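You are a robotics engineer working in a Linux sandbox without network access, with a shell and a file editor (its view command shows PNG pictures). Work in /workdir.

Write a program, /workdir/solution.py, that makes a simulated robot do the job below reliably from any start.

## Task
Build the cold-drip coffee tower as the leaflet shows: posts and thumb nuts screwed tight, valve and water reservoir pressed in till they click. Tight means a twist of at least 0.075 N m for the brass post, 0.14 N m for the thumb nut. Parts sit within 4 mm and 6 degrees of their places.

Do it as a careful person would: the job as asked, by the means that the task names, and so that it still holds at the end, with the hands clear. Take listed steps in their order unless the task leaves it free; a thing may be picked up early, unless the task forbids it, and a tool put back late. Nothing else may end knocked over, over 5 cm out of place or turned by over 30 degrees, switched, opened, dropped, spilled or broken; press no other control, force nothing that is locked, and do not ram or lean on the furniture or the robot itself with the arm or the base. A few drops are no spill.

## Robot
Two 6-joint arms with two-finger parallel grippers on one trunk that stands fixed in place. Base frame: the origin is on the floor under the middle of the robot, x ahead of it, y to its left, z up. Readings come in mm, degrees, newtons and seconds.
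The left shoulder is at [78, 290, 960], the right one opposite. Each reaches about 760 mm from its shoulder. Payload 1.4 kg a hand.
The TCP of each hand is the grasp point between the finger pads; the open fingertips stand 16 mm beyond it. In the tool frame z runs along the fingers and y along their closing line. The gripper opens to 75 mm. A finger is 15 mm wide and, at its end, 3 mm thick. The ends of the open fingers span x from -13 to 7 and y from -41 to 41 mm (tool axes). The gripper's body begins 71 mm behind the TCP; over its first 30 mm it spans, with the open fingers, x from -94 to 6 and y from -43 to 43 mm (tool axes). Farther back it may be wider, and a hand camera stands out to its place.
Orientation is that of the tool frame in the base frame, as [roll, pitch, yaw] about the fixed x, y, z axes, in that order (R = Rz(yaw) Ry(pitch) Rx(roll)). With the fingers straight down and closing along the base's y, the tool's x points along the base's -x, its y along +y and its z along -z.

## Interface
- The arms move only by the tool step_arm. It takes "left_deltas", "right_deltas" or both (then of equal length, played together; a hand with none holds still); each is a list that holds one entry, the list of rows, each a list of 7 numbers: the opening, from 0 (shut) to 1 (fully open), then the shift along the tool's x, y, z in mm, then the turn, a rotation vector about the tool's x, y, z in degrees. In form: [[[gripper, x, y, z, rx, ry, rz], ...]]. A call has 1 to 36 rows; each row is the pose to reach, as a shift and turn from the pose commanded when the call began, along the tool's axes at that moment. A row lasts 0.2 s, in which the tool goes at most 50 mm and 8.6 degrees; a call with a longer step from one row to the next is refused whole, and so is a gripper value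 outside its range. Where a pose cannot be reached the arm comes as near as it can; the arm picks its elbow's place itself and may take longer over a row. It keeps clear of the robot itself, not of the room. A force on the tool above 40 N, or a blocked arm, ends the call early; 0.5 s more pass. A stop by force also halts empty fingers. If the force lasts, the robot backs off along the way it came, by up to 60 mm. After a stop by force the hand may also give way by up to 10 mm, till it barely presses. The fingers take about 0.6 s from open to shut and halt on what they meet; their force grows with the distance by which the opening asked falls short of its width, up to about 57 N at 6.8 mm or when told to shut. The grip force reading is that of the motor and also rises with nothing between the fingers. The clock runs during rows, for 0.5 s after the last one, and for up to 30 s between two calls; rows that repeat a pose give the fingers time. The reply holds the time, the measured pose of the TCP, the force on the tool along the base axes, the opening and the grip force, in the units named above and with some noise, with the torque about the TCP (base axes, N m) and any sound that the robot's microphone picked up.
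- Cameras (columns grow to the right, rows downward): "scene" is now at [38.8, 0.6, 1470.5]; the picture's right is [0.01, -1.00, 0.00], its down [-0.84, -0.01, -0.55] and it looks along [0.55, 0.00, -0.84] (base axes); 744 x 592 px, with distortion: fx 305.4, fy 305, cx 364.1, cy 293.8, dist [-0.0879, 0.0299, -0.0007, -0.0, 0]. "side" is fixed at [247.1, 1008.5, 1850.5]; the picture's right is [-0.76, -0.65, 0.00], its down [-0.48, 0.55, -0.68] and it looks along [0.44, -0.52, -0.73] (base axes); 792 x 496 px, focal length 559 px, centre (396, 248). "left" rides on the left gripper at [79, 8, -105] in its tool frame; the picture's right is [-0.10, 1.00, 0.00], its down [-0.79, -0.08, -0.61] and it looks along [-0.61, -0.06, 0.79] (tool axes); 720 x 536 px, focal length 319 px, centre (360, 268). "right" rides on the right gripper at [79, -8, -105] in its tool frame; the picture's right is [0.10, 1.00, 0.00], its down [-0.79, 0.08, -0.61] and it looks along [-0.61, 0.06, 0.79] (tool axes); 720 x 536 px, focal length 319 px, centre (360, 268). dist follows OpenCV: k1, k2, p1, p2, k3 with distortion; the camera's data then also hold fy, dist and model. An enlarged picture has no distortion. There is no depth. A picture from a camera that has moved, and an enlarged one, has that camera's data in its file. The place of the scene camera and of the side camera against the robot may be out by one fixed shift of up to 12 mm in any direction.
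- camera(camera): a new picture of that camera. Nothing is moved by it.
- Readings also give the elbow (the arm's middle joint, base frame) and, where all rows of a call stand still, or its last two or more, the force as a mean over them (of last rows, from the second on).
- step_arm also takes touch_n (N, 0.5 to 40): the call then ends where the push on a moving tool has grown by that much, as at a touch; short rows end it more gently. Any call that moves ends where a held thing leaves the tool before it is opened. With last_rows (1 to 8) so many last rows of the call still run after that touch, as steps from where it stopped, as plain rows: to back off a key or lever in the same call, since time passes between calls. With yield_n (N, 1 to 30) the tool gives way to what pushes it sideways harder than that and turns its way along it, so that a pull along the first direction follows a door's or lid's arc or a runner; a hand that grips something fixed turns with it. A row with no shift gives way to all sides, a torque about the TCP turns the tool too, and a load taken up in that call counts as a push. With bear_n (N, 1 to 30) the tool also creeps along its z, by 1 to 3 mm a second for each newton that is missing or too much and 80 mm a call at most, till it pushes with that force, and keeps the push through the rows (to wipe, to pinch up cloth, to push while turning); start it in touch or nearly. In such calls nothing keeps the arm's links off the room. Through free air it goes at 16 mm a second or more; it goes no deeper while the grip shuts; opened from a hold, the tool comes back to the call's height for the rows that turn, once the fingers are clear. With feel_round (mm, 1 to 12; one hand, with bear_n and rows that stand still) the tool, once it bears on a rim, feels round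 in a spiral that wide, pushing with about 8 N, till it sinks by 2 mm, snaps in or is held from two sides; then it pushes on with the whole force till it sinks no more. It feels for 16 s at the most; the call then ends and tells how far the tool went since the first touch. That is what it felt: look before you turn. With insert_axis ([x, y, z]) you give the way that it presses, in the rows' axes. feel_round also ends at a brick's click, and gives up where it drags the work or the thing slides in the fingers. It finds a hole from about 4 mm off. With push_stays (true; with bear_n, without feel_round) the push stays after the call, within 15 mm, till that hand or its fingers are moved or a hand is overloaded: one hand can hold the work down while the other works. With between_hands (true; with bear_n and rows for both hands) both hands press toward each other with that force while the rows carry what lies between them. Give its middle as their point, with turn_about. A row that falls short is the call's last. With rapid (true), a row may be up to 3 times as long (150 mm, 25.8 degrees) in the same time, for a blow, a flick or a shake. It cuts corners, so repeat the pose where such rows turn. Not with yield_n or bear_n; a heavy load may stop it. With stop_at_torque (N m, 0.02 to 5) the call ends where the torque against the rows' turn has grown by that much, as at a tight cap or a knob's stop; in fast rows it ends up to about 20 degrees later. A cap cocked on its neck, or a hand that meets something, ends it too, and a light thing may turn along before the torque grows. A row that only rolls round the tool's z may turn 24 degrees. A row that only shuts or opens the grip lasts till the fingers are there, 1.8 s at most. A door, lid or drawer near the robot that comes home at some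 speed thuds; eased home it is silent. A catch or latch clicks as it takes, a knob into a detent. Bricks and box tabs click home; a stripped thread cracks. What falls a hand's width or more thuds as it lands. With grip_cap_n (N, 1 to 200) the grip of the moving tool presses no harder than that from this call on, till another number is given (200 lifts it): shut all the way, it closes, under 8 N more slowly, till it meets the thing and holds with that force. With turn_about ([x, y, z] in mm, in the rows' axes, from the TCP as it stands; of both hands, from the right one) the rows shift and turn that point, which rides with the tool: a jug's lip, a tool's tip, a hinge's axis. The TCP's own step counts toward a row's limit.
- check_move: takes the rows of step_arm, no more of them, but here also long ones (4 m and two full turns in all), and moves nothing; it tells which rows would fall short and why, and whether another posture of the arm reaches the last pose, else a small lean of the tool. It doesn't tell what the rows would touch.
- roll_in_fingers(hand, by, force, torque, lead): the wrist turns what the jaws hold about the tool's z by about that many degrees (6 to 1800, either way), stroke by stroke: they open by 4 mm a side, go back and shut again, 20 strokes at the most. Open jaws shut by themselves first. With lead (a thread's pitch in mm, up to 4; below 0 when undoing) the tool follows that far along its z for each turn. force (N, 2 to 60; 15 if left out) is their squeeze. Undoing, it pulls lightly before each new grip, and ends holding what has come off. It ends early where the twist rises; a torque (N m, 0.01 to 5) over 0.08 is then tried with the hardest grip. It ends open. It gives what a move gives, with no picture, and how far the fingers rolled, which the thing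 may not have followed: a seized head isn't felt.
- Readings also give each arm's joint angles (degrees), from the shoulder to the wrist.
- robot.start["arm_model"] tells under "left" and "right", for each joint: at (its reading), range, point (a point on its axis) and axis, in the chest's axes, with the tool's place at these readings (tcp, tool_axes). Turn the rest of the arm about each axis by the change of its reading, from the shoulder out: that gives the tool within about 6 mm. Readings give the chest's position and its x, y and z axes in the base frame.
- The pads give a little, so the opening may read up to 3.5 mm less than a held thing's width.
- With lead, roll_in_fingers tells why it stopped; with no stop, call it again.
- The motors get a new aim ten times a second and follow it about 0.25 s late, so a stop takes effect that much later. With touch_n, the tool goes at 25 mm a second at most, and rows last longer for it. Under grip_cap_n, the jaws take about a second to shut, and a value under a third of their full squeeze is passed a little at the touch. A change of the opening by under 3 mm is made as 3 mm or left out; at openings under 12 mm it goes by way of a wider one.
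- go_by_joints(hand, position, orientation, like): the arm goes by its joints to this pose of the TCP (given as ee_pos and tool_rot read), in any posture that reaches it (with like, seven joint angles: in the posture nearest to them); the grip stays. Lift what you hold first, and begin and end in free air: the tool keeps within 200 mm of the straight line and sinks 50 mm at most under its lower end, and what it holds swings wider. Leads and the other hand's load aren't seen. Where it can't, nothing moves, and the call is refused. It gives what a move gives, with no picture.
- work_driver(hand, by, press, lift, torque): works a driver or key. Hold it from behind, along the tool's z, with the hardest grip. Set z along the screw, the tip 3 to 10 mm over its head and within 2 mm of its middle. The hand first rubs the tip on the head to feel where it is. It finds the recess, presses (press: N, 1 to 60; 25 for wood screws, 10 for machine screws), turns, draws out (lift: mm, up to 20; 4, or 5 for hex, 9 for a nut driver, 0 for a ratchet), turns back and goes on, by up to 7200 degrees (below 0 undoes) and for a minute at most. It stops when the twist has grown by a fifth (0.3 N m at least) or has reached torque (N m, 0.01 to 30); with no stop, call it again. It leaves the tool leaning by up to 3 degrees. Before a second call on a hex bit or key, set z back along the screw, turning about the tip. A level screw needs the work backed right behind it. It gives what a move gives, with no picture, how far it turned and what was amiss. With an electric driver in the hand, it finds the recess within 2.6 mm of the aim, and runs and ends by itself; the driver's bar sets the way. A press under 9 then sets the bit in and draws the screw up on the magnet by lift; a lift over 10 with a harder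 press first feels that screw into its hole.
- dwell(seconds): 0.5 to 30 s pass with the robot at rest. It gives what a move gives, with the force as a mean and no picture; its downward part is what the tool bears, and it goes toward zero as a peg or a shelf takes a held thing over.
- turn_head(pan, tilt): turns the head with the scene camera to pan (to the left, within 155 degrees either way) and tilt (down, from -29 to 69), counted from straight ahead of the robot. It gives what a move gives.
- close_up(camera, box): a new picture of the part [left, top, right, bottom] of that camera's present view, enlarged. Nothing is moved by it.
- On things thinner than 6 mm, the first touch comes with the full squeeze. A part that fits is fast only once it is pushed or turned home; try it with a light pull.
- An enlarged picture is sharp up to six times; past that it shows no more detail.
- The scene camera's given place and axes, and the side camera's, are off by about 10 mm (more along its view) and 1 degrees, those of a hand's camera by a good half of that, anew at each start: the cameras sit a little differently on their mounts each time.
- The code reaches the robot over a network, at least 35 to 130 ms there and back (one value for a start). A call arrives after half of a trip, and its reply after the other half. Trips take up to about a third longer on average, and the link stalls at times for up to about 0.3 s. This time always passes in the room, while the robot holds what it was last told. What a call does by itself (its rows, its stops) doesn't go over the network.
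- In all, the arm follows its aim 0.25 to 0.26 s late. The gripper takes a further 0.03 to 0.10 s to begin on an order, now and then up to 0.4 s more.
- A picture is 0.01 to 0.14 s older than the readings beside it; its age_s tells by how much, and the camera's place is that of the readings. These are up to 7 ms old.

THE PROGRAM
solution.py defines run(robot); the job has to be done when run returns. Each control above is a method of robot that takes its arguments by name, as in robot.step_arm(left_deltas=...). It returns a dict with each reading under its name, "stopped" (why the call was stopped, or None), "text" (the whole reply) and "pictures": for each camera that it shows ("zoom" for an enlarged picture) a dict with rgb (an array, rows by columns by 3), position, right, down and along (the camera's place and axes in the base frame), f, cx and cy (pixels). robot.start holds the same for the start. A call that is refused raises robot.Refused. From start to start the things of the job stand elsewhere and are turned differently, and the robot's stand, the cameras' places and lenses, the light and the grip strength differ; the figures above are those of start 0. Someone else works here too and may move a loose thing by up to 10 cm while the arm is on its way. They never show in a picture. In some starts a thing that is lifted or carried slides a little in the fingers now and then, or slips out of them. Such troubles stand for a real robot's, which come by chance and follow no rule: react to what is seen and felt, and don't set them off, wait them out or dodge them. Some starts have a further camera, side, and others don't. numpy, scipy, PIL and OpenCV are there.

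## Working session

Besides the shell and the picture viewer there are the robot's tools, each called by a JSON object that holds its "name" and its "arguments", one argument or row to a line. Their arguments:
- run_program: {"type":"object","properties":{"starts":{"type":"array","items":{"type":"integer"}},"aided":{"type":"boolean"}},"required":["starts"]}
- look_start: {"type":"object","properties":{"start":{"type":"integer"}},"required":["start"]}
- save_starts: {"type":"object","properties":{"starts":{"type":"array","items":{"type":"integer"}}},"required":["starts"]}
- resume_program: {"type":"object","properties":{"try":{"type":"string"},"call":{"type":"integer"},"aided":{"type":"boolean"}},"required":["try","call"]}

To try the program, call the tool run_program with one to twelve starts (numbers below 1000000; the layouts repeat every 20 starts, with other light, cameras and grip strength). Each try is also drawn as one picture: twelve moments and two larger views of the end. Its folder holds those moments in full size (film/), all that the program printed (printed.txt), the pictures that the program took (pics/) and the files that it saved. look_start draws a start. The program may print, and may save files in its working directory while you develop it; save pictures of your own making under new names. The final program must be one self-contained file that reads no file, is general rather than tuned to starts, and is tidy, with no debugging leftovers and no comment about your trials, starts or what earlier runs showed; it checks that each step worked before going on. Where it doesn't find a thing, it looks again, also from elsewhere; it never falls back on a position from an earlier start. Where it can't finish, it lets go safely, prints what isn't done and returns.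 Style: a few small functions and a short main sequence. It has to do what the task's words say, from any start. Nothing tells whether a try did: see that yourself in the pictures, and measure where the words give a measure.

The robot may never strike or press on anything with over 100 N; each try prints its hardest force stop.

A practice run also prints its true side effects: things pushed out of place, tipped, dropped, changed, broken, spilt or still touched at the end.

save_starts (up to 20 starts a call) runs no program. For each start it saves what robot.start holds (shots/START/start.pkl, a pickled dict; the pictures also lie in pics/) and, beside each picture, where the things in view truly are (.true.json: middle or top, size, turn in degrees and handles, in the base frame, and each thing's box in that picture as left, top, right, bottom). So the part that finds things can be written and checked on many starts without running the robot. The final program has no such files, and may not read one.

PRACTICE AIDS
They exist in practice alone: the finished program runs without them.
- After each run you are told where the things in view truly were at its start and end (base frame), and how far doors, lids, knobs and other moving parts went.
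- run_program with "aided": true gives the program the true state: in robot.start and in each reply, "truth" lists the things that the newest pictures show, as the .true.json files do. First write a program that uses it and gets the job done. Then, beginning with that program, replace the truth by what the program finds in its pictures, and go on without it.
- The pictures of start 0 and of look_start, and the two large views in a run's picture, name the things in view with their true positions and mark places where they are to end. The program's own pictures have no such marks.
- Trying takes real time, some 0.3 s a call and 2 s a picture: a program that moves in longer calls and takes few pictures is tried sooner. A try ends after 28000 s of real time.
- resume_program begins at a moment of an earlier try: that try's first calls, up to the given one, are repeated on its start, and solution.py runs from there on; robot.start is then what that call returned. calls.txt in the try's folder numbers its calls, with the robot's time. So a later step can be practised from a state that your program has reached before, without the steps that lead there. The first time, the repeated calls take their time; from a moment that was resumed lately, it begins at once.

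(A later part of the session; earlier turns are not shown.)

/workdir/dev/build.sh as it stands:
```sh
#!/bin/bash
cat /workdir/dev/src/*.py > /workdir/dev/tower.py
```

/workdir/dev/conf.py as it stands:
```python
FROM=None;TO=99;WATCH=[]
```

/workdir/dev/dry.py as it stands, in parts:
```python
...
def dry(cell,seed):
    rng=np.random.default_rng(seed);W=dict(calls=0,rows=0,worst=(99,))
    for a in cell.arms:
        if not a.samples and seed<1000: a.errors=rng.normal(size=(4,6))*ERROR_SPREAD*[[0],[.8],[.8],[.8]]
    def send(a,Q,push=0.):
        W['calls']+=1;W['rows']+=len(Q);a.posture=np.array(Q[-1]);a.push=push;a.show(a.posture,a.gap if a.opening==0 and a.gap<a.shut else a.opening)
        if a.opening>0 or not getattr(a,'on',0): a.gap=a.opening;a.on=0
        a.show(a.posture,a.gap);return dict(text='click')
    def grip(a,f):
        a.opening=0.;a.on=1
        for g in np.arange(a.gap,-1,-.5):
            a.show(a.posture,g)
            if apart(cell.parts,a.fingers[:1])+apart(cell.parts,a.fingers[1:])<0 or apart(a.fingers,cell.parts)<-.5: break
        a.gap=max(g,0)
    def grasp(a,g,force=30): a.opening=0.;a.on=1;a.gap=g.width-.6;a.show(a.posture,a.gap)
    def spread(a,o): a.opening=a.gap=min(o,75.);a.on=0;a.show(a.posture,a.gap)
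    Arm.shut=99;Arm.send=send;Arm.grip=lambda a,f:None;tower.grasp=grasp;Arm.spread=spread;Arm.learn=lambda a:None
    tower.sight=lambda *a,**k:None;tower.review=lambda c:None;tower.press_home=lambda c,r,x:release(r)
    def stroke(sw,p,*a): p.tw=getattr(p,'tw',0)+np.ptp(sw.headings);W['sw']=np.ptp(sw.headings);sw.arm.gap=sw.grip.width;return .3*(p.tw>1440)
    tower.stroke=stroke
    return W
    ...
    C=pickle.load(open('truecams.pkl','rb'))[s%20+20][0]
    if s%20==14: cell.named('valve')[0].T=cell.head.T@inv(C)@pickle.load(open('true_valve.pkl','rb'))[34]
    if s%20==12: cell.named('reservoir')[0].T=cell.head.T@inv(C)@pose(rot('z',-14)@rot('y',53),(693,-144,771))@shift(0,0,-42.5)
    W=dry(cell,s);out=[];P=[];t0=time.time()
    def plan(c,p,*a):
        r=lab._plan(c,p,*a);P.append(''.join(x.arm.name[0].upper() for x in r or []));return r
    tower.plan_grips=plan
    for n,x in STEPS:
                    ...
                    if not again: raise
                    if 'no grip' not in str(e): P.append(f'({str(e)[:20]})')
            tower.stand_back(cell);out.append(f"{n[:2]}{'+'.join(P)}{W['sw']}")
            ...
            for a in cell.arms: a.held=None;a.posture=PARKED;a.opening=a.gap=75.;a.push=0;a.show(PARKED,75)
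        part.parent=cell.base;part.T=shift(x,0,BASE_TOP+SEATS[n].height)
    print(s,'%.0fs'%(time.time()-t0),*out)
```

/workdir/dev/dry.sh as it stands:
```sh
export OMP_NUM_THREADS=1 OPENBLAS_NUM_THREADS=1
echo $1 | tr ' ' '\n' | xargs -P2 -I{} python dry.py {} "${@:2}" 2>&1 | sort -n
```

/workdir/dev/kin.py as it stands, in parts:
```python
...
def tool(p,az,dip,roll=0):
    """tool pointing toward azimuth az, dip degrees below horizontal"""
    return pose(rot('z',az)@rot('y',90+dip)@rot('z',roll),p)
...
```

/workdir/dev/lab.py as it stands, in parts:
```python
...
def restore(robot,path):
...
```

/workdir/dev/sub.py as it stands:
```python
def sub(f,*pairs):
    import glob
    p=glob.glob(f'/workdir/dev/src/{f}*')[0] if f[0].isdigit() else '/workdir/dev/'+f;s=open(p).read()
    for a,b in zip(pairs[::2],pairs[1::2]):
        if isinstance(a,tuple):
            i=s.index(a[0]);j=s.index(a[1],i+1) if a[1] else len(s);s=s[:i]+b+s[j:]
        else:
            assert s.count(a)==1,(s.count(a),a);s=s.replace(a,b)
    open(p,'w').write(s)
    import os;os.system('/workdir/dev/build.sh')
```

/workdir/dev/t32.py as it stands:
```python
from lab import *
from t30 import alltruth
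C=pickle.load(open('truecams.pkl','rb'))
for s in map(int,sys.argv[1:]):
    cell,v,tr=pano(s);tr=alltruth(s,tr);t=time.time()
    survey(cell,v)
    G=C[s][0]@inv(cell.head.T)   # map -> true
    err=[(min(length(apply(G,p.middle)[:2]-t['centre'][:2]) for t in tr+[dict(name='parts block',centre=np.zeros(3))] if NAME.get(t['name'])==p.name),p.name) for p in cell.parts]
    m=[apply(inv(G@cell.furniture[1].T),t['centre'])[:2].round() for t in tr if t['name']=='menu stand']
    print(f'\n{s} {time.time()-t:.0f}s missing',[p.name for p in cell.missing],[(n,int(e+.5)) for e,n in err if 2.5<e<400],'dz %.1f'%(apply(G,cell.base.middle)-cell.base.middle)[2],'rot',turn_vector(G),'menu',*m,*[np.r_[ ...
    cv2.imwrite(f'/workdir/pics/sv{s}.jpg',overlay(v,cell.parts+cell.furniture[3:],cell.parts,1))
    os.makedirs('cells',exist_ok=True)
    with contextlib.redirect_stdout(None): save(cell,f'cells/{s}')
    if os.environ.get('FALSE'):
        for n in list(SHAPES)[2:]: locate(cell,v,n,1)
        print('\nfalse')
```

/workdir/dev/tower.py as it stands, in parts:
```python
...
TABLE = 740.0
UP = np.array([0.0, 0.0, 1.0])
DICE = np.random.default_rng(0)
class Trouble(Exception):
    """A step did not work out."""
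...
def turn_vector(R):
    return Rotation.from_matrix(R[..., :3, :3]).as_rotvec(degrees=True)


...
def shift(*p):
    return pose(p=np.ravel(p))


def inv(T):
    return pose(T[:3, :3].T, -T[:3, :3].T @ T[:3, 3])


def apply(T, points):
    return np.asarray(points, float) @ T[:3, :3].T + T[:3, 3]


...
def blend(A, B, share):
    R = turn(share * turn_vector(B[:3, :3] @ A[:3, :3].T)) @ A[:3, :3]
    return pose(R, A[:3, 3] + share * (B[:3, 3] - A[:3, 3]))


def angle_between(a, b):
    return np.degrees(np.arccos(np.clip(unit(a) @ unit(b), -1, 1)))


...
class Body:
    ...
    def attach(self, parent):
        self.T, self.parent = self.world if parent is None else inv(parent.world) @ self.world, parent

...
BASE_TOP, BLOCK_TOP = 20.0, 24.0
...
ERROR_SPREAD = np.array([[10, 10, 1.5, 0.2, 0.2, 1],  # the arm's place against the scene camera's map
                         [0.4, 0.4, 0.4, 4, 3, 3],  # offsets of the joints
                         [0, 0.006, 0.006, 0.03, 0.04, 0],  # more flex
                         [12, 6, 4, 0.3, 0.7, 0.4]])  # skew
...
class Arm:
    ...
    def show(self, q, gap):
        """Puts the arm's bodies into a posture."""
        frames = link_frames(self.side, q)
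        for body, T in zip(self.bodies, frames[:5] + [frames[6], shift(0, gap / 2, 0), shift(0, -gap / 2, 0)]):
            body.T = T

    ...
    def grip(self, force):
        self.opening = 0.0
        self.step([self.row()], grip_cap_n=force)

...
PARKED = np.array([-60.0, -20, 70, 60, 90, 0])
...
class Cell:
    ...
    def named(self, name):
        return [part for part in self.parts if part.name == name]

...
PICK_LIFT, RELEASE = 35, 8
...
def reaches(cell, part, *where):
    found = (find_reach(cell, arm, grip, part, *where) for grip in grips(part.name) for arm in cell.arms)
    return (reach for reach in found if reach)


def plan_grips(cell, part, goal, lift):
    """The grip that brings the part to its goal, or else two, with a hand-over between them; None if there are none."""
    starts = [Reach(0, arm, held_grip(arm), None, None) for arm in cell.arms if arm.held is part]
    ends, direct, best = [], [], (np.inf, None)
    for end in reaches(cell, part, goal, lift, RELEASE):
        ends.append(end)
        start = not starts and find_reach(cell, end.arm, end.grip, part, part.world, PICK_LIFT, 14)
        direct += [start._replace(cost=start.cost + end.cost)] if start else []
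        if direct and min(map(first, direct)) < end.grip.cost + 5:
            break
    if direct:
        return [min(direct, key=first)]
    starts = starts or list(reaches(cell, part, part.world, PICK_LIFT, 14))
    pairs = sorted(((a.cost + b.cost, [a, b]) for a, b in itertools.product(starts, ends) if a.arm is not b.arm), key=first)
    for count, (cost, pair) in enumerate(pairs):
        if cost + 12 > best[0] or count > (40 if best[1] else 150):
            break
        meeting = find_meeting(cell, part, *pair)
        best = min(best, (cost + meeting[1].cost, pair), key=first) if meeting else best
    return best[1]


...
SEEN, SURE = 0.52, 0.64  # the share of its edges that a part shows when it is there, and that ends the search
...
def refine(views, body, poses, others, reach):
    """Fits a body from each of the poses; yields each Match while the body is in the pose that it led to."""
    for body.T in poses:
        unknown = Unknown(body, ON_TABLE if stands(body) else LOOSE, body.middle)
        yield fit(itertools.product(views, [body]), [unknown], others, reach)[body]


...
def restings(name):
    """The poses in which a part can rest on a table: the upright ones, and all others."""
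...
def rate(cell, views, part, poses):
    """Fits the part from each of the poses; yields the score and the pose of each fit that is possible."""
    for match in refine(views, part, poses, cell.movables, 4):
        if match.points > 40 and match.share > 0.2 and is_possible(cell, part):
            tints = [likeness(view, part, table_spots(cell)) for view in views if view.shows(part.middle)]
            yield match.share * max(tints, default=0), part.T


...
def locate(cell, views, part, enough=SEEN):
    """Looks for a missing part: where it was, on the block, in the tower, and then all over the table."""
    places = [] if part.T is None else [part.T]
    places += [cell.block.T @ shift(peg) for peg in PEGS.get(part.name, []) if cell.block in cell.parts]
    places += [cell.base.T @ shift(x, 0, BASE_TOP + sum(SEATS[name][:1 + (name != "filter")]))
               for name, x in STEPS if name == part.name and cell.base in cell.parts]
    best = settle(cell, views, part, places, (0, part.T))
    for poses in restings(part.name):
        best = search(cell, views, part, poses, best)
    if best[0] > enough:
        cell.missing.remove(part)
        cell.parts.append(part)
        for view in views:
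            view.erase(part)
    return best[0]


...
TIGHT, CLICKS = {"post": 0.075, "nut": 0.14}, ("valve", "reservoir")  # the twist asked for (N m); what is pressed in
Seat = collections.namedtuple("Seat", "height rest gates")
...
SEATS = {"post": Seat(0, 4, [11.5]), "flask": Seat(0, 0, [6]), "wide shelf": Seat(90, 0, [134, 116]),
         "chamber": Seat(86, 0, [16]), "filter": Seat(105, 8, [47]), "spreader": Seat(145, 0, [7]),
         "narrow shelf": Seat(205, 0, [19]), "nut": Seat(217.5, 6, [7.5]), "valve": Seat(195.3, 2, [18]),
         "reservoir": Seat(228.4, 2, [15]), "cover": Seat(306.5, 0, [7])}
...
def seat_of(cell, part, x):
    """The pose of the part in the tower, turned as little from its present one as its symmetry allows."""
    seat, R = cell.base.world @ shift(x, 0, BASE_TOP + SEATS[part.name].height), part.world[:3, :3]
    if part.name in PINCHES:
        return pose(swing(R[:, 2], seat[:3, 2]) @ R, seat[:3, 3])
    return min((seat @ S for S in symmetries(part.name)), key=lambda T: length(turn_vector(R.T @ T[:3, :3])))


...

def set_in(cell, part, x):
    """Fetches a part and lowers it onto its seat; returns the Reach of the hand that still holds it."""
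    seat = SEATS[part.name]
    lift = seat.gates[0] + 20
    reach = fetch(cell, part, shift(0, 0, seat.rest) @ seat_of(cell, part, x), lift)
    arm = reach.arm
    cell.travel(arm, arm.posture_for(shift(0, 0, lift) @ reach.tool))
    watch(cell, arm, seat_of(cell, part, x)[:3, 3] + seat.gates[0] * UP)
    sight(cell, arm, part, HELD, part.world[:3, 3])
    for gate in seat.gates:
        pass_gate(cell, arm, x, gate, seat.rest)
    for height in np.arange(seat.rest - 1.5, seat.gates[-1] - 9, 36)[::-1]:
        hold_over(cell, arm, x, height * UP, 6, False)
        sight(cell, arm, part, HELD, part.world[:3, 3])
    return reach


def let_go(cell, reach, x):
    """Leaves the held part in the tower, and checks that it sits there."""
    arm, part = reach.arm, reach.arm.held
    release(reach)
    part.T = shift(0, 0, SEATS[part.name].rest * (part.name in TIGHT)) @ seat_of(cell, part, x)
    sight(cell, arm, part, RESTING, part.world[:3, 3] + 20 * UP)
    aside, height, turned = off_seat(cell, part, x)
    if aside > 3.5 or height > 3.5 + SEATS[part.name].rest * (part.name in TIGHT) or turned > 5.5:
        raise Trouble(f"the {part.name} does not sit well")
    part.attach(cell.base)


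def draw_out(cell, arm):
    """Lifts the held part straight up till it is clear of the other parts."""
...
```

```bash
cd /workdir/dev; export OMP_NUM_THREADS=1 OPENBLAS_NUM_THREADS=1; python - <<'E'
from sub import sub
sub('70','''def set_in(cell, part, x):
    """Fetches a part and lowers it onto its seat; returns the Reach of the hand that still holds it."""
    seat = SEATS[part.name]
    lift = seat.gates[0] + 20
''','''def deepest(cell, part):
    """How near to its seat the fingers can take the filter, down in the chamber."""
    def is_reached(z):
        return any(reaches(cell, part, shift(0, 0, z) @ seat_of(cell, part, 0), SEATS[part.name].gates[0] + 26 - z, RELEASE, 2.5))

    return next(filter(is_reached, range(8, 20, 3)), 20)


def set_in(cell, part, x):
    """Fetches a part and lowers it onto its seat; returns the Reach of the hand that still holds it."""
    seat = SEATS[part.name]._replace(rest=deepest(cell, part)) if part.name == "filter" else SEATS[part.name]
    lift = seat.gates[0] + min(20, 26 - seat.rest)
''','''        raise Trouble(f"the {part.name} does not sit well")
    part.attach(cell.base)
''','''        raise Trouble(f"the {part.name} does not sit well")
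    if part.name not in TIGHT:
        part.T = blend(part.T, seat_of(cell, part, x), 0.5)
    part.attach(cell.base)
''','"filter": Seat(105, 8, [47])','"filter": Seat(105, 0, [47])')
sub('60','sum(SEATS[name][:1 + (name != "filter")])','sum(SEATS[name][:2])')
sub('50','''    for end in reaches(cell, part, goal, lift, RELEASE):
''','''    room = 1.2 if any(reaches(cell, part, goal, lift, RELEASE)) else -0.5
    for end in reaches(cell, part, goal, lift, RELEASE, room):
''')
sub('dry.py',"a.errors=rng.normal(size=(4,6))*ERROR_SPREAD*[[0],[.8],[.8],[.8]]","a.errors=rng.normal(size=(4,6))*ERROR_SPREAD*[[.2],[1],[1],[1]]+np.outer([1,0,0,0],W0);a.frame.T=a.root",
"    W=dry(cell,s)","    G=cell.head.T@inv(C);W0=np.r_[apply(G,TABLE*UP)-TABLE*UP,turn_vector(G)];tower.DICE=np.random.default_rng(s)\n    W=dry(cell,s)",
"part.T=shift(x,0,BASE_TOP+SEATS[n].height)","part.T=shift(x,0,BASE_TOP+SEATS[n].height)@shift(tower.DICE.normal(0,.8,3)*(n not in TIGHT))",
"if 'no grip' not in","if 'laid better' not in","    if s%20==14: cell","    if 0: cell","    tower.plan_grips=plan","    tower.plan_grips=plan;tower.print=lambda *a:None")
E
grep -n "SEATS\[" tower.py | grep -v "^.*def " | cut -c1-150; time bash dry.sh "60 73"
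```

```text
1403:    places += [cell.base.T @ shift(x, 0, BASE_TOP + sum(SEATS[name][:2]))
1676:    seat, R = cell.base.world @ shift(x, 0, BASE_TOP + SEATS[part.name].height), part.world[:3, :3]
1717:        return any(reaches(cell, part, shift(0, 0, z) @ seat_of(cell, part, 0), SEATS[part.name].gates[0] + 26 - z, RELEASE, 2.5))
1724:    seat = SEATS[part.name]._replace(rest=deepest(cell, part)) if part.name == "filter" else SEATS[part.name]
1743:    part.T = shift(0, 0, SEATS[part.name].rest * (part.name in TIGHT)) @ seat_of(cell, part, x)
1746:    if aside > 3.5 or height > 3.5 + SEATS[part.name].rest * (part.name in TIGHT) or turned > 5.5:
1888:    while len(twists) < (SEATS[part.name].rest / PITCH + 2) * 360 / np.ptp(sweep.headings) + 2:
1933:    height, rest = SEATS[part.name][:2]
60 90s poR48 poR90 flL wiLR chL fiL spL naRL nuL90 nuR96 vaL reL coLR
73 99s poR84 poR102 flR wiRL chR fiR spR naRL nuR90 nuR90 vaR reR coLR
real	1m39.847s
user	3m2.664s
sys	0m0.608s
```

```bash
cd /workdir/dev; cat > stub.py <<'E'
import sys
sys.path.insert(0,'/workdir/dev')
from exp3 import run
E
cp stub.py ../solution.py
rm -rf /tmp/dd; mkdir /tmp/dd; (nice -n 19 bash dry.sh "$(seq -s' ' 80 119)" > dry_all.txt) 2>&1 &
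sleep 1
```

```text
(no output)
```

{"name": "run_program", "arguments": {
  "starts": [73,70,74],
  "aided": true
}}

```text
start 73: the program ran to its end; ended at 2316 s after 1519 calls; force stops 0; side effects: none; picture: runs/033_start73/film.png
truly, at the start (base frame, mm): drip tower base middle [662.0, -70.0, 755.0], turned -94.0 degrees; wide-holed shelf middle [549.0, -66.0, 746.0], turned -94.0 degrees; narrow-holed shelf middle [436.0, -28.0, 746.0], turned 83.0 degrees; coffee flask middle [494.0, 214.0, 777.0], turned 16.0 degrees; amber brewing chamber middle [542.0, 93.0, 773.0], turned -98.0 degrees; steel filter middle [441.0, -201.0, 759.0], turned 112.0 degrees; drip spreader middle [450.0, 109.0, 749.0], turned 80.0 degrees; reservoir cover middle [589.0, 177.0, 754.0], turned -71.0 degrees; brass post middle [604.0, -310.0, 876.0], turned -89.0 degrees; thumb nut middle [529.0, -301.0, 776.0], turned -89.0 degrees; brass post middle [605.0, -375.0, 876.0], turned -89.0 degrees; thumb nut middle [530.0, -366.0, 776.0], turned -89.0 degrees; drip valve middle [366.0, -211.0, 756.0], turned -77.0 degrees; water reservoir middle [593.0, -220.0, 792.0], turned -89.0 degrees; menu stand middle [468.0, 520.0, 1006.0], turned -102.0 degrees; parts block middle [569.0, -290.0, 757.0], turned -89.0 degrees
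truly, at the end (base frame, mm): drip tower base middle [662.0, -71.0, 755.0], turned -94.0 degrees; wide-holed shelf middle [662.0, -71.0, 856.0], turned -94.0 degrees; narrow-holed shelf middle [663.0, -70.0, 971.0], turned 86.0 degrees; coffee flask middle [663.0, -71.0, 797.0], turned -15.0 degrees; amber brewing chamber middle [664.0, -70.0, 879.0], turned -117.0 degrees; steel filter middle [663.0, -70.0, 885.0], turned 124.0 degrees; drip spreader middle [664.0, -69.0, 915.0], turned 22.0 degrees; reservoir cover middle [662.0, -70.0, 1081.0], turned -131.0 degrees; brass post middle [666.0, 4.0, 872.0], turned -58.0 degrees; thumb nut middle [666.0, 4.0, 989.0], turned -115.0 degrees; brass post middle [657.0, -145.0, 872.0], turned -68.0 degrees; thumb nut middle [657.0, -145.0, 989.0], turned -99.0 degrees; drip valve middle [663.0, -70.0, 979.0], turned -167.0 degrees; water reservoir middle [663.0, -70.0, 1031.0], turned -80.0 degrees; menu stand middle [468.0, 520.0, 1006.0], turned -102.0 degrees
truly, parts that move: till key seven slides from 0 (shut) to 4 (open) mm: -0 at the start, -0 to -0 on the way, -0 at the end
base 0.76; block 0.79; wide shelf 0.93; narrow shelf 0.93; post 0.88; post 0.87; flask 0.64; chamber 0.71; filter 0.71; spreader 0.76; nut 0.61; nut 0.59; valve 0.88; reservoir 0.71; cover 0.88; step0@54 w382 The post is screwed down, with a twist of 0.20 N m.
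post [-75   1 872] | step1@173 w704 The post is screwed down, with a twist of 0.13 N m.
post [-75   0 872] post [ 75   0 872] | step2@309 w1091 flask [  0   1 797] | step3@359 w1181 wide shelf [  0   0 856] | step4@478 w1406 chamber [  1   2 879] | step5@522 w1489 filter [  1   0 885] | step6@566 w1574 Trying the spreader again: the spreader is not where it was expected.
spreader 0.81; Trying the spreader again: the right arm cannot reach that far.
spreader [  1   2 915] | step7@675 w1778 Trying the narrow shelf again: the narrow shelf does not go in.
narrow shelf [  0  -1 971] | step8@1080 w2555 The nut is screwed down, with a twist of 0.23 N m.
nut [-75   0 989] | step9@1200 w3278 The nut is screwed down, with a twist of 0.62 N m.
nut [-75  -1 989] nut [ 74   0 989] | step10@1333 w4053 [1400] heard snap
valve [ -1   1 979] | step11@1403 w4211 [1455] heard snap
reservoir [  -1    1 1031] | step12@1458 w4341 cover [  -1    0 1081] | The tower is built.

start 70: the program ran to its end; ended at 792 s after 479 calls; force stops 0; side effects: none; picture: runs/033_start70/film.png
truly, at the start (base frame, mm): drip tower base middle [640.0, -126.0, 755.0], turned -103.0 degrees; wide-holed shelf middle [502.0, -95.0, 746.0], turned -87.0 degrees; narrow-holed shelf middle [391.0, -98.0, 746.0], turned 80.0 degrees; coffee flask middle [698.0, 103.0, 777.0], turned -93.0 degrees; amber brewing chamber middle [576.0, 163.0, 773.0], turned 67.0 degrees; steel filter middle [431.0, -290.0, 759.0], turned -96.0 degrees; drip spreader middle [485.0, 62.0, 749.0], turned 157.0 degrees; reservoir cover middle [408.0, 124.0, 754.0], turned 0.0 degrees; brass post middle [573.0, -420.0, 876.0], turned -92.0 degrees; thumb nut middle [499.0, -407.0, 776.0], turned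 -92.0 degrees; brass post middle [571.0, -485.0, 876.0], turned -92.0 degrees; thumb nut middle [496.0, -472.0, 776.0], turned -92.0 degrees; drip valve middle [362.0, -293.0, 756.0], turned 31.0 degrees; water reservoir middle [513.0, -235.0, 769.0], turned -99.0 degrees; parts block middle [539.0, -398.0, 757.0], turned -92.0 degrees; menu stand middle [507.0, 449.0, 1006.0], turned -108.0 degrees
truly, at the end (base frame, mm): drip tower base middle [640.0, -126.0, 755.0], turned -102.0 degrees; wide-holed shelf middle [502.0, -95.0, 746.0], turned -87.0 degrees; narrow-holed shelf middle [391.0, -98.0, 746.0], turned 80.0 degrees; coffee flask middle [640.0, 121.0, 772.0], turned 2.0 degrees; amber brewing chamber middle [576.0, 166.0, 773.0], turned 71.0 degrees; steel filter middle [431.0, -290.0, 759.0], turned -96.0 degrees; drip spreader middle [485.0, 62.0, 749.0], turned 157.0 degrees; reservoir cover middle [408.0, 124.0, 754.0], turned 0.0 degrees; brass post middle [656.0, -52.0, 872.0], turned -51.0 degrees; thumb nut middle [499.0, -407.0, 776.0], turned -92.0 degrees; brass post middle [623.0, -199.0, 872.0], turned -65.0 degrees; thumb nut middle [496.0, -472.0, 776.0], turned -92.0 degrees; drip valve middle [362.0, -293.0, 756.0], turned 31.0 degrees; water reservoir middle [513.0, -235.0, 769.0], turned -99.0 degrees; leaflet middle [829.0, -55.0, 873.0], turned -99.0 degrees; small rose wine bottle middle [987.0, -33.0, 835.0], turned 80.0 degrees
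base 0.73; block 0.84; wide shelf 0.9; narrow shelf 0.89; post 0.9; post 0.87; flask 0.66; chamber 0.74; filter 0.7; spreader 0.86; nut 0.61; nut 0.6; valve 0.77; reservoir 0.69; cover 0.83; step0@54 w421 The post is screwed down, with a twist of 0.33 N m.
post [-76   0 872] | step1@210 w868 The post is screwed down, with a twist of 0.22 N m.
post [-76   0 872] post [ 75  -1 872] | step2@329 w1206 Trying the flask again: the flask had to be laid better first.
[375] STOPPED stopped in row 5 (right hand): the held thing left the tool; the commanded pose is now the measured one
[375] heard thud
Trying the flask again: the right arm was stopped: stopped in row 5 (right hand): the held thing left the tool; the commanded pose is now the measured one.
Trying the flask again: the flask is not where it was expected.
Trying the flask again: the flask is not where it was expected.
Trying the flask again: the flask is not where it was expected.
Trying the flask again: the flask is not where it was expected.
Trying the flask again: the flask is not where it was expected.
Trying the flask again: the flask is not where it was expected.
Trying the flask again: the flask is not where it was expected.
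Trying the flask again: the flask is not where it was expected.
Trying the flask again: there is no place to put the flask down.
Trying the flask again: there is no place to put the flask down.
Stopping, as the flask could not be mounted. Not done: flask, wide shelf, chamber, filter, spreader, narrow shelf, nut, nut, valve, reservoir, cover.

start 74: the program ran to its end; ended at 1201 s after 813 calls; force stops 0; side effects: none; picture: runs/033_start74/film.png
truly, at the start (base frame, mm): drip tower base middle [624.0, 144.0, 755.0], turned -130.0 degrees; wide-holed shelf middle [519.0, 207.0, 746.0], turned -119.0 degrees; narrow-holed shelf middle [426.0, 254.0, 746.0], turned -129.0 degrees; coffee flask middle [526.0, 454.0, 777.0], turned 150.0 degrees; amber brewing chamber middle [649.0, 440.0, 773.0], turned 149.0 degrees; steel filter middle [296.0, 147.0, 759.0], turned -131.0 degrees; drip spreader middle [779.0, 343.0, 749.0], turned 48.0 degrees; reservoir cover middle [569.0, 361.0, 754.0], turned -33.0 degrees; brass post middle [426.0, -76.0, 876.0], turned -130.0 degrees; thumb nut middle [375.0, -20.0, 776.0], turned -130.0 degrees; brass post middle [384.0, -126.0, 876.0], turned -130.0 degrees; thumb nut middle [333.0, -70.0, 776.0], turned -130.0 degrees; drip valve middle [389.0, 48.0, 765.0], turned 126.0 degrees; water reservoir middle [331.0, 276.0, 769.0], turned 157.0 degrees; parts block middle [412.0, -38.0, 757.0], turned -130.0 degrees; leaflet middle [538.0, -229.0, 873.0], turned 51.0 degrees
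truly, at the end (base frame, mm): drip tower base middle [624.0, 145.0, 755.0], turned -130.0 degrees; wide-holed shelf middle [625.0, 145.0, 856.0], turned 50.0 degrees; narrow-holed shelf middle [625.0, 144.0, 971.0], turned -130.0 degrees; coffee flask middle [625.0, 145.0, 797.0], turned 109.0 degrees; amber brewing chamber middle [625.0, 144.0, 879.0], turned 129.0 degrees; steel filter middle [624.0, 143.0, 885.0], turned -80.0 degrees; drip spreader middle [626.0, 144.0, 915.0], turned 20.0 degrees; reservoir cover middle [569.0, 361.0, 754.0], turned -33.0 degrees; brass post middle [672.0, 202.0, 872.0], turned -87.0 degrees; thumb nut middle [375.0, -20.0, 776.0], turned -130.0 degrees; brass post middle [576.0, 87.0, 872.0], turned -101.0 degrees; thumb nut middle [333.0, -70.0, 776.0], turned -130.0 degrees; drip valve middle [389.0, 48.0, 765.0], turned 126.0 degrees; water reservoir middle [331.0, 276.0, 769.0], turned 157.0 degrees
base 0.63; block 0.84; wide shelf 0.91; narrow shelf 0.9; post 0.89; post 0.88; flask 0.63; chamber 0.76; filter 0.8; spreader 0.85; nut 0.64; nut 0.61; valve 0.55; reservoir 0.8; cover 0.82; step0@53 w457 The post is screwed down, with a twist of 0.35 N m.
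post [-75   0 872] | step1@204 w866 The post is screwed down, with a twist of 0.21 N m.
post [-75   0 872] post [ 75   1 872] | step2@323 w1228 flask [ -1   1 797] | step3@370 w1323 wide shelf [  1   1 856] | step4@461 w1501 chamber [ -1   2 879] | step5@509 w1579 filter [  2  -1 885] | step6@557 w1664 Trying the spreader again: the spreader had to be laid better first.
spreader 0.88; Trying the spreader again: the spreader had to be laid better first.
spreader 0.89; spreader [ -1   2 915] | step7@636 w1802 narrow shelf [  0   1 971] | step8@703 w1930 Trying the nut again: the nut had to be laid better first.
Trying the nut again: the nut had to be laid better first.
Trying the nut again: the nut had to be laid better first.
Trying the nut again: the nut had to be laid better first.
Trying the nut again: the nut had to be laid better first.
Trying the nut again: the nut had to be laid better first.
Trying the nut again: the nut had to be laid better first.
Trying the nut again: the nut had to be laid better first.
Trying the nut again: the nut had to be laid better first.
Trying the nut again: the nut had to be laid better first.
Trying the nut again: the nut had to be laid better first.
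Trying the nut again: the nut had to be laid better first.
Stopping, as the nut could not be mounted. Not done: nut, nut, valve, reservoir, cover.
```

```bash
cd /workdir/dev; export OMP_NUM_THREADS=1 OPENBLAS_NUM_THREADS=1; cat dry_all.txt | cut -c1-220; cat > t55.py <<'E'
from lab import *
import lab;lab.note=lambda *a:None
cell=restore(None,'/workdir/runs/033_start74/step8.pkl')
for a in cell.arms: print(a.errors,a.posture);a.posture=PARKED;a.show(PARKED,75)
D=lambda R:[(r.arm.name[0],round(angle_between(r.grip.tool[:3,2],UP)-90),'up' if r.grip.tool[2,0]>0 else '',round(r.cost)) for r in R]
for p in cell.named('nut'):
    print(p.middle,D(reaches(cell,p,p.world,PICK_LIFT,14)))
for x in (-75,75): print(x,D(reaches(cell,p,shift(0,0,6)@seat_of(cell,p,x),27.5,8)))
E
python t55.py; grep PLAN ../runs/033_start74/moves.txt | tail -3
```

```text
80 243s poR48 poR90 flL wiLR chL fiL sp+LR naRL nuL90 nuR96 vaL reL coLR
81 157s poR72 poR90 flL wiRL chL fiL spL naRL nuL108 nuR126 vaR reL coL
82 285s poR102 poR96 flL wiLR chL fiL spL naRL nuL102 nuR120 vaR reL coL
83 248s poL96 poR90 flL wiRL chL fiR spL naR nu+++[the nut had to be laid bette @[set_in, fetch]] nu+++[the nut had to be laid bette @[set_in, fetch]] vaRL reL coLR
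84 133s poR102 poR144 flR wiRL chR fiR sp++R naRL nuR96 nuR120 vaR reR coR
85 145s poL114 poR102 flL wiLR chL fiL spL naRL nuL102 nuR108 va+R reL coLR
86 108s poR90 poR84 flL wiLR chL fiL spL naLR nuR102 nuR114 vaL reR coLR
87 81s poL108 poR48 flL wiLR chL fiL spL naLR nuL114 nuL84 vaL reL coL
88 78s poR96 poR96 flL wiLR chL fiL spL naRL nuL90 nuR114 vaR reL coL
89 124s poR108 poR108 flR wiRL chR fiR sp+R naRL nuR102 nuR96 vaR re+++[the reservoir had to be laid @[set_in, fetch]] coLR
90 134s poR42 poR108 fl+R wiRL ch+R fiR spR naRL nuR84 nuR114 vaRL+(the hands cannot mee)+RL reR coR
91 81s poL108 poL54 flL wiLR chL fiL spL naLR nuL138 nuL102 vaL reL coL
92 100s poR96 poR66 flL wiLR chL fiL spL naLR nuR114 nuR90 vaL reR coLR
93 105s poR84 poR102 flR wiRL chR fiR spR naRL nuR90 nuR90 vaR reR coLR
94 114s poL60 poL78 flL wiLR chL fiL sp+L naRL nu+++[the nut had to be laid bette @[set_in, fetch]] nuL102 vaL reL coLR
95 139s poR72 poR66 flL wiRL chL fiL spLR naRL nu+L96 nuR96 vaRL reR coLR
96 107s poR120 poR84 flL wiRL chL fiL spL naRL nuL108 nuR114 vaR re+L coLR
97 161s poR90 poR96 flR wiRL chR fiR spL naRL nuR114 nuR102 vaRL reR coLR
98 158s poR120 poR78 flL wiLR chR fiL spL naLR nuL120 nuR126 vaLR reL coL
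99 128s poR72 poR90 flL wiLR chL fiL spL naRL nuL96 nuR114 vaR reL coLR
100 120s poR48 poR90 flL wiLR chL fiL spL naRL nuL90 nuR96 vaL reL coLR
101 141s poR72 poR90 flL wiLR+(the hands cannot mee)+LR chL fiL spL naRL nuL108 nuR126 vaR reL coL
102 117s poR102 poR96 flL wiLR chL fiL spL naRL nuL102 nuR120 vaR reL coL
103 141s poL96 poR90 flL wiRL chL fiR spL naR nu+++[the nut had to be laid bette @[set_in, fetch]] nu+++[the nut had to be laid bette @[set_in, fetch]] vaRL reL coLR
104 136s poR108 poR102 flR wiRL chR fiR sp+LR naRL nuR96 nuR126 vaR reR coR
105 218s poL114 poR96 flL wiLR chL fiL spL naRL nuL102 nuR108 va+++[the valve had to be laid bet @[set_in, fetch]] reL coLR
106 114s poR90 poR84 flL wiLR chL fiL spL naLR nuR102 nuR114 vaL reR coLR
107 85s poL114 poR48 flL wiLR chL fiL spL naLR nuL126 nuL84 vaL reL coL
108 98s poL96 poR102 flL wiLR chL fiL spL naRL nuL90 nuR114 vaR reL coL
109 149s poR108 poR108 flR wiRL chR fiR sp+R naRL nuR102 nuR96 vaR re+++[the reservoir had to be laid @[set_in, fetch]] coLR
110 152s poR42 poR108 fl+R wiRL ch+R fiR spR naRL nuR84 nuR114 vaRL reR coR
111 78s poL108 poL54 flL wiLR chL fiL spL naLR nuL132 nuL102 vaL reL coL
112 94s poR96 poR66 flL wiLR chL fiL spL naLR nuR114 nuR90 vaL reR coLR
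113 95s poR84 poR102 flR wiRL chR fiR spR naRL nuR90 nuR90 vaR reR coLR
114 92s poL60 poL78 flL wiLR chL fiL sp+L naRL nu+++[the nut had to be laid bette @[set_in, fetch]] nuL102 vaL reL coLR
115 133s poR72 poR96 flL wiRL chL fiL spLR naRL nu+L96 nuR96 va+R reR coLR
116 111s poR72 poR84 flL wiLR chL fiL spL naRL nuL108 nuR108 vaR re+L coLR
117 127s poR90 poR108 flR wiRL chR fiR spL naRL nuR114 nuR102 vaRL reR coR
118 134s poR120 poR78 flL wiLR chR fiL spL naLR nuL120 nuR126 vaLR reL coL
119 110s poR72 poR90 flL wiLR chL fiL spL naRL nuL96 nuR114 vaR reL coLR
[[11.36  6.68  0.22  0.07 -0.08 -0.12]
 [ 0.05 -0.02  0.57  0.47  0.97 -0.67]
 [-0.    0.   -0.    0.01 -0.   -0.  ]
 [ 6.89 -2.87 -0.24  0.14 -0.98 -0.05]] [  3.93  30.82 130.98 -71.34  73.92  89.88]
[[13.58  5.68  0.09 -0.05 -0.07 -0.01]
 [-0.14 -0.24  0.56  4.75 -2.84 -1.66]
 [ 0.   -0.   -0.   -0.   -0.    0.  ]
 [24.27 -4.39 -3.71 -0.11 -0.95 -0.21]] [ 26.51  35.01  55.98  32.79  61.45 -18.37]
[803.11 166.53 750.86] []
[345.04 -65.06 775.56] [('l', 45, '', 1), ('r', 45, '', 1), ('l', 38, '', 1), ('r', 38, '', 2), ('l', 52, '', 1), ('r', 52, '', 1), ('l', 30, '', 7), ('r', 30, '', 7), ('l', 60, '', 2), ('r', 60, '', 2), ('r', 45, 'up', 6), ('l', 75, '', 3), ('r', 75, '', 3), ('l', 52, 'up', 6), ('r', 52, 'up', 6), ('l', 60, 'up', 6), ('r', 60, 'up', 6), ('l', 90, '', 5), ('r', 90, '', 4), ('l', 75, 'up', 7), ('r', 75, 'up', 5), ('l', 90, 'up', 7), ('r', 90, 'up', 5)]
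-75 [('l', 38, '', 4), ('l', 30, '', 2), ('l', 20, '', 3), ('l', 10, '', 3), ('l', 0, '', 4), ('l', -15, '', 6)]
75 [('l', 45, '', 2), ('l', 38, '', 2), ('l', 52, '', 10), ('l', 30, '', 2), ('r', 30, '', 3), ('l', 45, 'up', 14), ('l', 20, '', 3), ('r', 20, '', 3), ('l', 10, '', 3), ('r', 10, '', 3), ('l', 30, 'up', 10), ('l', 0, '', 4), ('r', 0, '', 4), ('l', 20, 'up', 16), ('l', -15, '', 10), ('r', -15, '', 6)]
795 ## PLAN nut 0.6s None
804 ## PLAN nut 0.6s None
813 ## PLAN nut 0.6s None
```

```bash
cd /workdir/dev; export OMP_NUM_THREADS=1 OPENBLAS_NUM_THREADS=1; python - <<'E'
from sub import sub
sub('60','for match in refine(views, part, poses, cell.movables, 4):','for match in refine(views, part, poses, cell.movables + cell.furniture[2:], 4):',
'''    for poses in restings(part.name):
        best = search''','''    for poses in restings(part.name) if best[0] < SEEN else ():
        best = search''')
sub('t32.py','2.5<e<400','2.5<e and n!="block"')
E
cat mv.sh; bash mv.sh 345 400 033_start70 | cut -c1-200
```

```text
#!/bin/bash
# mv.sh [from] [to] [run]: compact moves log of the newest run
R=${3:-$(ls -d /workdir/runs/* | tail -1)}
awk -v a=${1:-0} -v b=${2:-99999} '$1>=a && $1<=b' $R/moves.txt | sed -E 's/ bias \[[^]]*\]//; s/  +/ /g; s/\[ /[/g; s/ \]/]/g; s/, / /g; s/([ [-])0\.([0-9])/\1.\2/g'awk: fatal: cannot open file `033_start70/moves.txt' for reading: No such file or directory
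```

```bash
cd /workdir/dev; bash mv.sh 330 480 ../runs/033_start70 | sed -E 's/lag \[[^]]*\] \S+ //; s/ F \[.*//' | cut -c1-210 | head -75
```

```text
330 648.3 r 13 p [207.1 -551.7 1289.5] gap 25.0 .1
331 656.4 l 12 p [585.2 280. 1134.5] gap .0 36.8
332 659.2 l 11 p [201.6 543.7 1286.8] gap .0 36.5
338 LOOK .80 ['scene'] | base 563,0.74 [-.19 .07 .01] [.04 -.02 .03] | block 365,0.92 [-.16 -.01 -0.] [-.01 -.01 -.03] | wide shelf 343,0.92 [-.05 -.03 -0.] [-0. 0. -.02] | narrow shelf 290,0.93 [-.05 -0. -0.] 
338 ## PLAN flask 1.3s None
339 668.1 l 10 p [484.8 469.9 1190.8] gap 74.9 .1
340 671.1 l 12 p [670.7 100.8 808.6] gap 74.9 .1
342 LOOK .81 ['left' 'scene'] left [1.28 1.66 2.03] .53 | base 136,0.89 [.18 .21 0.] [.01 0. -.01] | flask 422,0.66 [3.73 -.08 -.02] [-.01 -.01 -0.]
343 673.7 l 6 p [686.9 102. 788.8] gap 74.9 .0
344 675.9 l 8 p [700.7 103. 767.3] gap 74.9 .1
345 677.2 l 1 p [700.1 103.3 766.8] gap 63.2 26.2
346 679.0 l 6 p [702. 103. 785.8] gap 63.2 26.5
347 680.9 l 6 p [704. 102.2 806.3] gap 63.2 26.1
349 LOOK .84 ['left' 'scene'] left [.68 -.53 -2.39] .28 | base 89,0.91 [-.02 .08 0.] [.01 0. .01] | flask 345,0.75 [1.74 1.14 -3.43] [.03 -.03 -.03]
350 684.4 l 10 p [615.8 55.5 798.4] gap 63.2 25.9
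352 LOOK .81 ['left' 'scene'] left [-.76 -.11 .77] .35 | base 761,0.76 [-.11 -.08 -.01] [.01 0. -.01] | flask 319,0.76 [.35 .14 -.3] [-.11 .48 .15]
353 687.8 l 9 p [615.5 54.4 765.3] gap 63.2 26.1
354 688.9 l 1 p [617.6 53.6 767.6] gap 72.2 .0
355 691.3 l 9 p [591.8 68.4 806.5] gap 72.2 .0
355 ## TROUBLE the flask had to be laid better first ['run' 'do_step' 'do_step' 'mount' 'set_in' 'fetch']
356 698.6 l 14 p [464.9 419.6 1288.7] gap 72.2 .0
357 701.6 l 12 p [203.6 545.9 1286.9] gap 72.2 .0
363 LOOK .80 ['scene'] | base 564,0.74 [-.16 -.17 .01] [.01 -.01 .03] | block 365,0.92 [-.07 -.03 -0.] [-.01 -.01 .01] | wide shelf 343,0.92 [-.18 -.02 -0.] [-0. 0. .01] | narrow shelf 290,0.92 [-.12 -.04 -0.] 
363 ## PLAN flask .2s [('right' 5 64 27 45)]
364 707.7 r 10 p [548.6 -413.8 1159.9] gap 74.9 .2
365 710.8 r 12 p [588. 44.7 807.8] gap 74.9 .0
367 LOOK .76 ['right' 'scene'] right [-1.69 1.48 -1.14] .12 | base 132,0.65 [.17 -.39 0.] [-.03 .01 .06] | flask 498,0.63 [.3 .06 -.05] [-.02 -.03 -0.]
368 713.5 r 6 p [600.5 47. 785.8] gap 74.9 .1
369 715.8 r 8 p [609.8 51.3 763.3] gap 74.9 .1
370 717.5 r 4 p [613.5 53.8 764.1] gap 74.9 .1
371 718.9 r 4 p [613.4 54.6 767.4] gap 74.9 .1
372 720.4 r 1 p [612.2 54.6 767.1] gap 63.2 26.1
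373 722.3 r 6 p [612.2 54.1 784.2] gap 63.2 25.5
374 724.1 r 6 p [613.1 55.4 801.5] gap 63.2 25.8
377 ## TROUBLE the right arm was stopped: stopped in row 5 (right hand): the held thing left the tool; the commanded pose is now the measured one ['set_in' 'travel' 'follow' 'send' 'step' 'step']
383 LOOK .79 ['scene'] | base 383,0.77 [-.25 .08 0.] [0. 0. -.04] | block 152,0.92 [-.01 -.2 -0.] [-.01 -0. .09] | wide shelf 343,0.92 [-.1 -.22 -0.] [-0. 0. -0.] | narrow shelf 290,0.93 [-.13 -.18 -0.] [-0. 0.
383 ## PLAN flask .6s None
385 LOOK .67 ['right' 'scene'] right [.5 -.13 -.14] .16 | base 314,0.74 [-.1 .05 -0.] [.01 .01 -.11] | flask 294,0.17 [.91 -1.02 -1.97] [.66 1.08 -.66]
387 LOOK .68 ['right' 'scene'] right [-.37 .33 -.02] .15 | base 314,0.74 [-.22 .07 .01] [-.04 .06 -.13] | flask 331,0.29 [-16.51 12.76 1.42] [-3.47 1.02 3.52]
387 ## TROUBLE the flask is not where it was expected ['mount' 'set_in' 'fetch' 'bring_nearer' 'put_down' 'sight']
393 LOOK .80 ['scene'] | base 384,0.77 [-.09 .01 .01] [0. .01 .01] | block 151,0.92 [-.02 -.01 -0.] [-.01 -0. .01] | wide shelf 343,0.92 [-.07 .02 -0.] [-0. 0. 0.] | narrow shelf 290,0.92 [-.06 -.01 -0.] [-0. 0
393 ## PLAN flask .6s None
395 LOOK .67 ['right' 'scene'] right [.34 -.28 .01] .16 | base 314,0.75 [-.08 .1 -0.] [-0. .01 -.11] | flask 294,0.17 [.85 -1.03 -1.9] [.69 .87 -.69]
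397 LOOK .69 ['right' 'scene'] right [-.48 .43 .01] .20 | base 314,0.74 [-.2 .09 0.] [-.07 .07 -.14] | flask 336,0.32 [-16.7 14.72 1.26] [-4.55 1.09 4.81]
397 ## TROUBLE the flask is not where it was expected ['mount' 'set_in' 'fetch' 'bring_nearer' 'put_down' 'sight']
403 LOOK .80 ['scene'] | base 385,0.77 [-.08 .01 .01] [0. .01 0.] | block 151,0.92 [-.03 0. -0.] [-.01 -0. .01] | wide shelf 343,0.92 [-.07 -0. -0.] [-0. 0. 0.] | narrow shelf 290,0.92 [-.06 -.01 -0.] [-0. 0. 0
403 ## PLAN flask .6s None
405 LOOK .67 ['right' 'scene'] right [.46 -.46 -.01] .22 | base 314,0.75 [-.08 .09 -0.] [-0. .01 -.11] | flask 293,0.18 [.93 -.97 -2.02] [.61 1.31 -.62]
407 LOOK .67 ['right' 'scene'] right [.19 .36 .1] .17 | base 317,0.74 [-.18 .1 -0.] [-.06 .08 -.15] | flask 360,0.27 [-14.88 10.96 12.04] [-4.38 1.42 4.35]
407 ## TROUBLE the flask is not where it was expected ['mount' 'set_in' 'fetch' 'bring_nearer' 'put_down' 'sight']
413 LOOK .80 ['scene'] | base 388,0.77 [-.07 .04 .01] [0. .01 .01] | block 156,0.92 [-.01 .03 -0.] [-.01 -0. .01] | wide shelf 343,0.92 [-.06 .02 -0.] [-0. 0. .01] | narrow shelf 290,0.92 [-.05 .01 -0.] [-0. 0.
413 ## PLAN flask .6s None
415 LOOK .67 ['right' 'scene'] right [-.32 -.34 -.13] .20 | base 314,0.74 [-.03 .09 -0.] [-0. .01 -.12] | flask 295,0.17 [1.08 -.95 -2.09] [.71 1.4 -.73]
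417 LOOK .68 ['right' 'scene'] right [-.8 .34 -.09] .23 | base 309,0.73 [-.12 .09 -0.] [-.07 .04 -.15] | flask 330,0.29 [-17.84 11.16 3.09] [-2.91 .26 2.86]
417 ## TROUBLE the flask is not where it was expected ['mount' 'set_in' 'fetch' 'bring_nearer' 'put_down' 'sight']
423 LOOK .80 ['scene'] | base 380,0.77 [-.05 .01 .01] [0. .01 0.] | block 151,0.92 [-.03 -.01 -0.] [-.01 -0. -0.] | wide shelf 343,0.92 [-.03 -0. -0.] [-0. 0. 0.] | narrow shelf 290,0.92 [-.03 -.01 -0.] [-0. 0.
423 ## PLAN flask .6s None
425 LOOK .66 ['right' 'scene'] right [.75 -.36 .12] .25 | base 314,0.75 [-.09 .06 -0.] [-0. .01 -.1] | flask 293,0.17 [.94 -.95 -2.05] [.6 1.38 -.62]
427 LOOK .68 ['right' 'scene'] right [-.3 .4 .02] .16 | base 310,0.74 [-.21 .06 -.01] [-.08 .08 -.14] | flask 341,0.28 [-15.16 10.65 6.78] [-3.51 4.2 3.5]
427 ## TROUBLE the flask is not where it was expected ['mount' 'set_in' 'fetch' 'bring_nearer' 'put_down' 'sight']
433 LOOK .80 ['scene'] | base 384,0.77 [-.07 .03 0.] [0. .01 .01] | block 153,0.92 [-.04 .03 -0.] [-.01 -0. -.01] | wide shelf 343,0.92 [-.1 -.03 -0.] [-0. 0. .01] | narrow shelf 290,0.92 [-.06 -.02 -0.] [-0. 0
433 ## PLAN flask .5s None
435 LOOK .66 ['right' 'scene'] right [.24 -.38 -.03] .16 | base 314,0.75 [-.08 .07 -0.] [-.01 .01 -.11] | flask 294,0.17 [.99 -.91 -2.05] [.57 1.39 -.59]
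437 LOOK .68 ['right' 'scene'] right [-.35 .43 .03] .17 | base 313,0.74 [-.19 .06 -.01] [-.09 .07 -.15] | flask 334,0.29 [-18.19 13.11 4.18] [-3.59 -1.91 3.5]
437 ## TROUBLE the flask is not where it was expected ['mount' 'set_in' 'fetch' 'bring_nearer' 'put_down' 'sight']
443 LOOK .80 ['scene'] | base 384,0.77 [-.06 .03 0.] [0. .01 -0.] | block 152,0.93 [-.02 .01 -0.] [-.01 -0. 0.] | wide shelf 343,0.92 [-.05 .01 -0.] [-0. 0. 0.] | narrow shelf 290,0.92 [-.04 0. -0.] [-0. 0. 0.]
443 ## PLAN flask .6s None
445 LOOK .67 ['right' 'scene'] right [.37 -.43 -.02] .19 | base 314,0.75 [-.08 .05 -0.] [-0. .01 -.11] | flask 294,0.17 [.83 -1.02 -1.93] [.76 1.11 -.76]
447 LOOK .67 ['right' 'scene'] right [-.8 .42 -.12] .25 | base 310,0.74 [-.21 .06 -0.] [-.08 .06 -.12] | flask 337,0.27 [-16.81 11.05 4.86] [-2.39 .18 2.41]
447 ## TROUBLE the flask is not where it was expected ['mount' 'set_in' 'fetch' 'bring_nearer' 'put_down' 'sight']
453 LOOK .80 ['scene'] | base 382,0.76 [-.09 .02 0.] [0. .01 .01] | block 151,0.92 [-.02 -0. -0.] [-.01 -0. 0.] | wide shelf 343,0.92 [-.06 0. -0.] [-0. 0. 0.] | narrow shelf 290,0.92 [-.04 -.01 -0.] [-0. 0. 0.
453 ## PLAN flask .5s None
455 LOOK .67 ['right' 'scene'] right [.69 -.42 .1] .24 | base 312,0.75 [-.07 .04 -0.] [-.01 .01 -.11] | flask 294,0.17 [.93 -.91 -1.98] [.56 1.22 -.56]
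457 LOOK .68 ['right' 'scene'] right [-.68 .4 -.1] .22 | base 309,0.74 [-.19 .04 -0.] [-.08 .06 -.14] | flask 331,0.27 [-17.2 11.07 3.97] [-2.69 -.65 2.72]
457 ## TROUBLE the flask is not where it was expected ['mount' 'set_in' 'fetch' 'bring_nearer' 'put_down' 'sight']
```

```bash
cd /workdir/dev; grep -E "^37[5-7] " ../runs/033_start70/odd.txt | cut -c1-250; sed -n 374,379p ../runs/033_start70/calls.txt; cat tile.py; python tile.py /tmp/a.png 2 1 ../runs/033_start70/v0385r0.jpg ../runs/033_start70/v0385s1.jpg
```

```text
375 step_arm heard: thud
375 step_arm stopped in row 5 (right hand): the held thing left the tool; the commanded pose is now the measured one
374 724.1 s step_arm
375 728.3 s step_arm
376 729.1 s go_by_joints
377 730.0 s go_by_joints
378 730.2 s close_up
379 730.3 s close_up
import sys
from PIL import Image, ImageDraw
def tile(files,out,cols=2,scale=1.0,label=True):
    ims=[Image.open(f).convert('RGB') for f in files]
    ims=[i.resize((int(i.width*scale),int(i.height*scale)),Image.LANCZOS) for i in ims]
    w=max(i.width for i in ims);h=max(i.height for i in ims)
    W=Image.new('RGB',(w*cols,h*((len(ims)+cols-1)//cols)))
    for k,i in enumerate(ims):
        if label: ImageDraw.Draw(i).text((3,3),files[k].split('/')[-1],fill=(255,255,0))
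        W.paste(i,((k%cols)*w,(k//cols)*h))
    W.save(out)
if __name__=='__main__':
    tile(sys.argv[4:],sys.argv[1],int(sys.argv[2]),float(sys.argv[3]))
```

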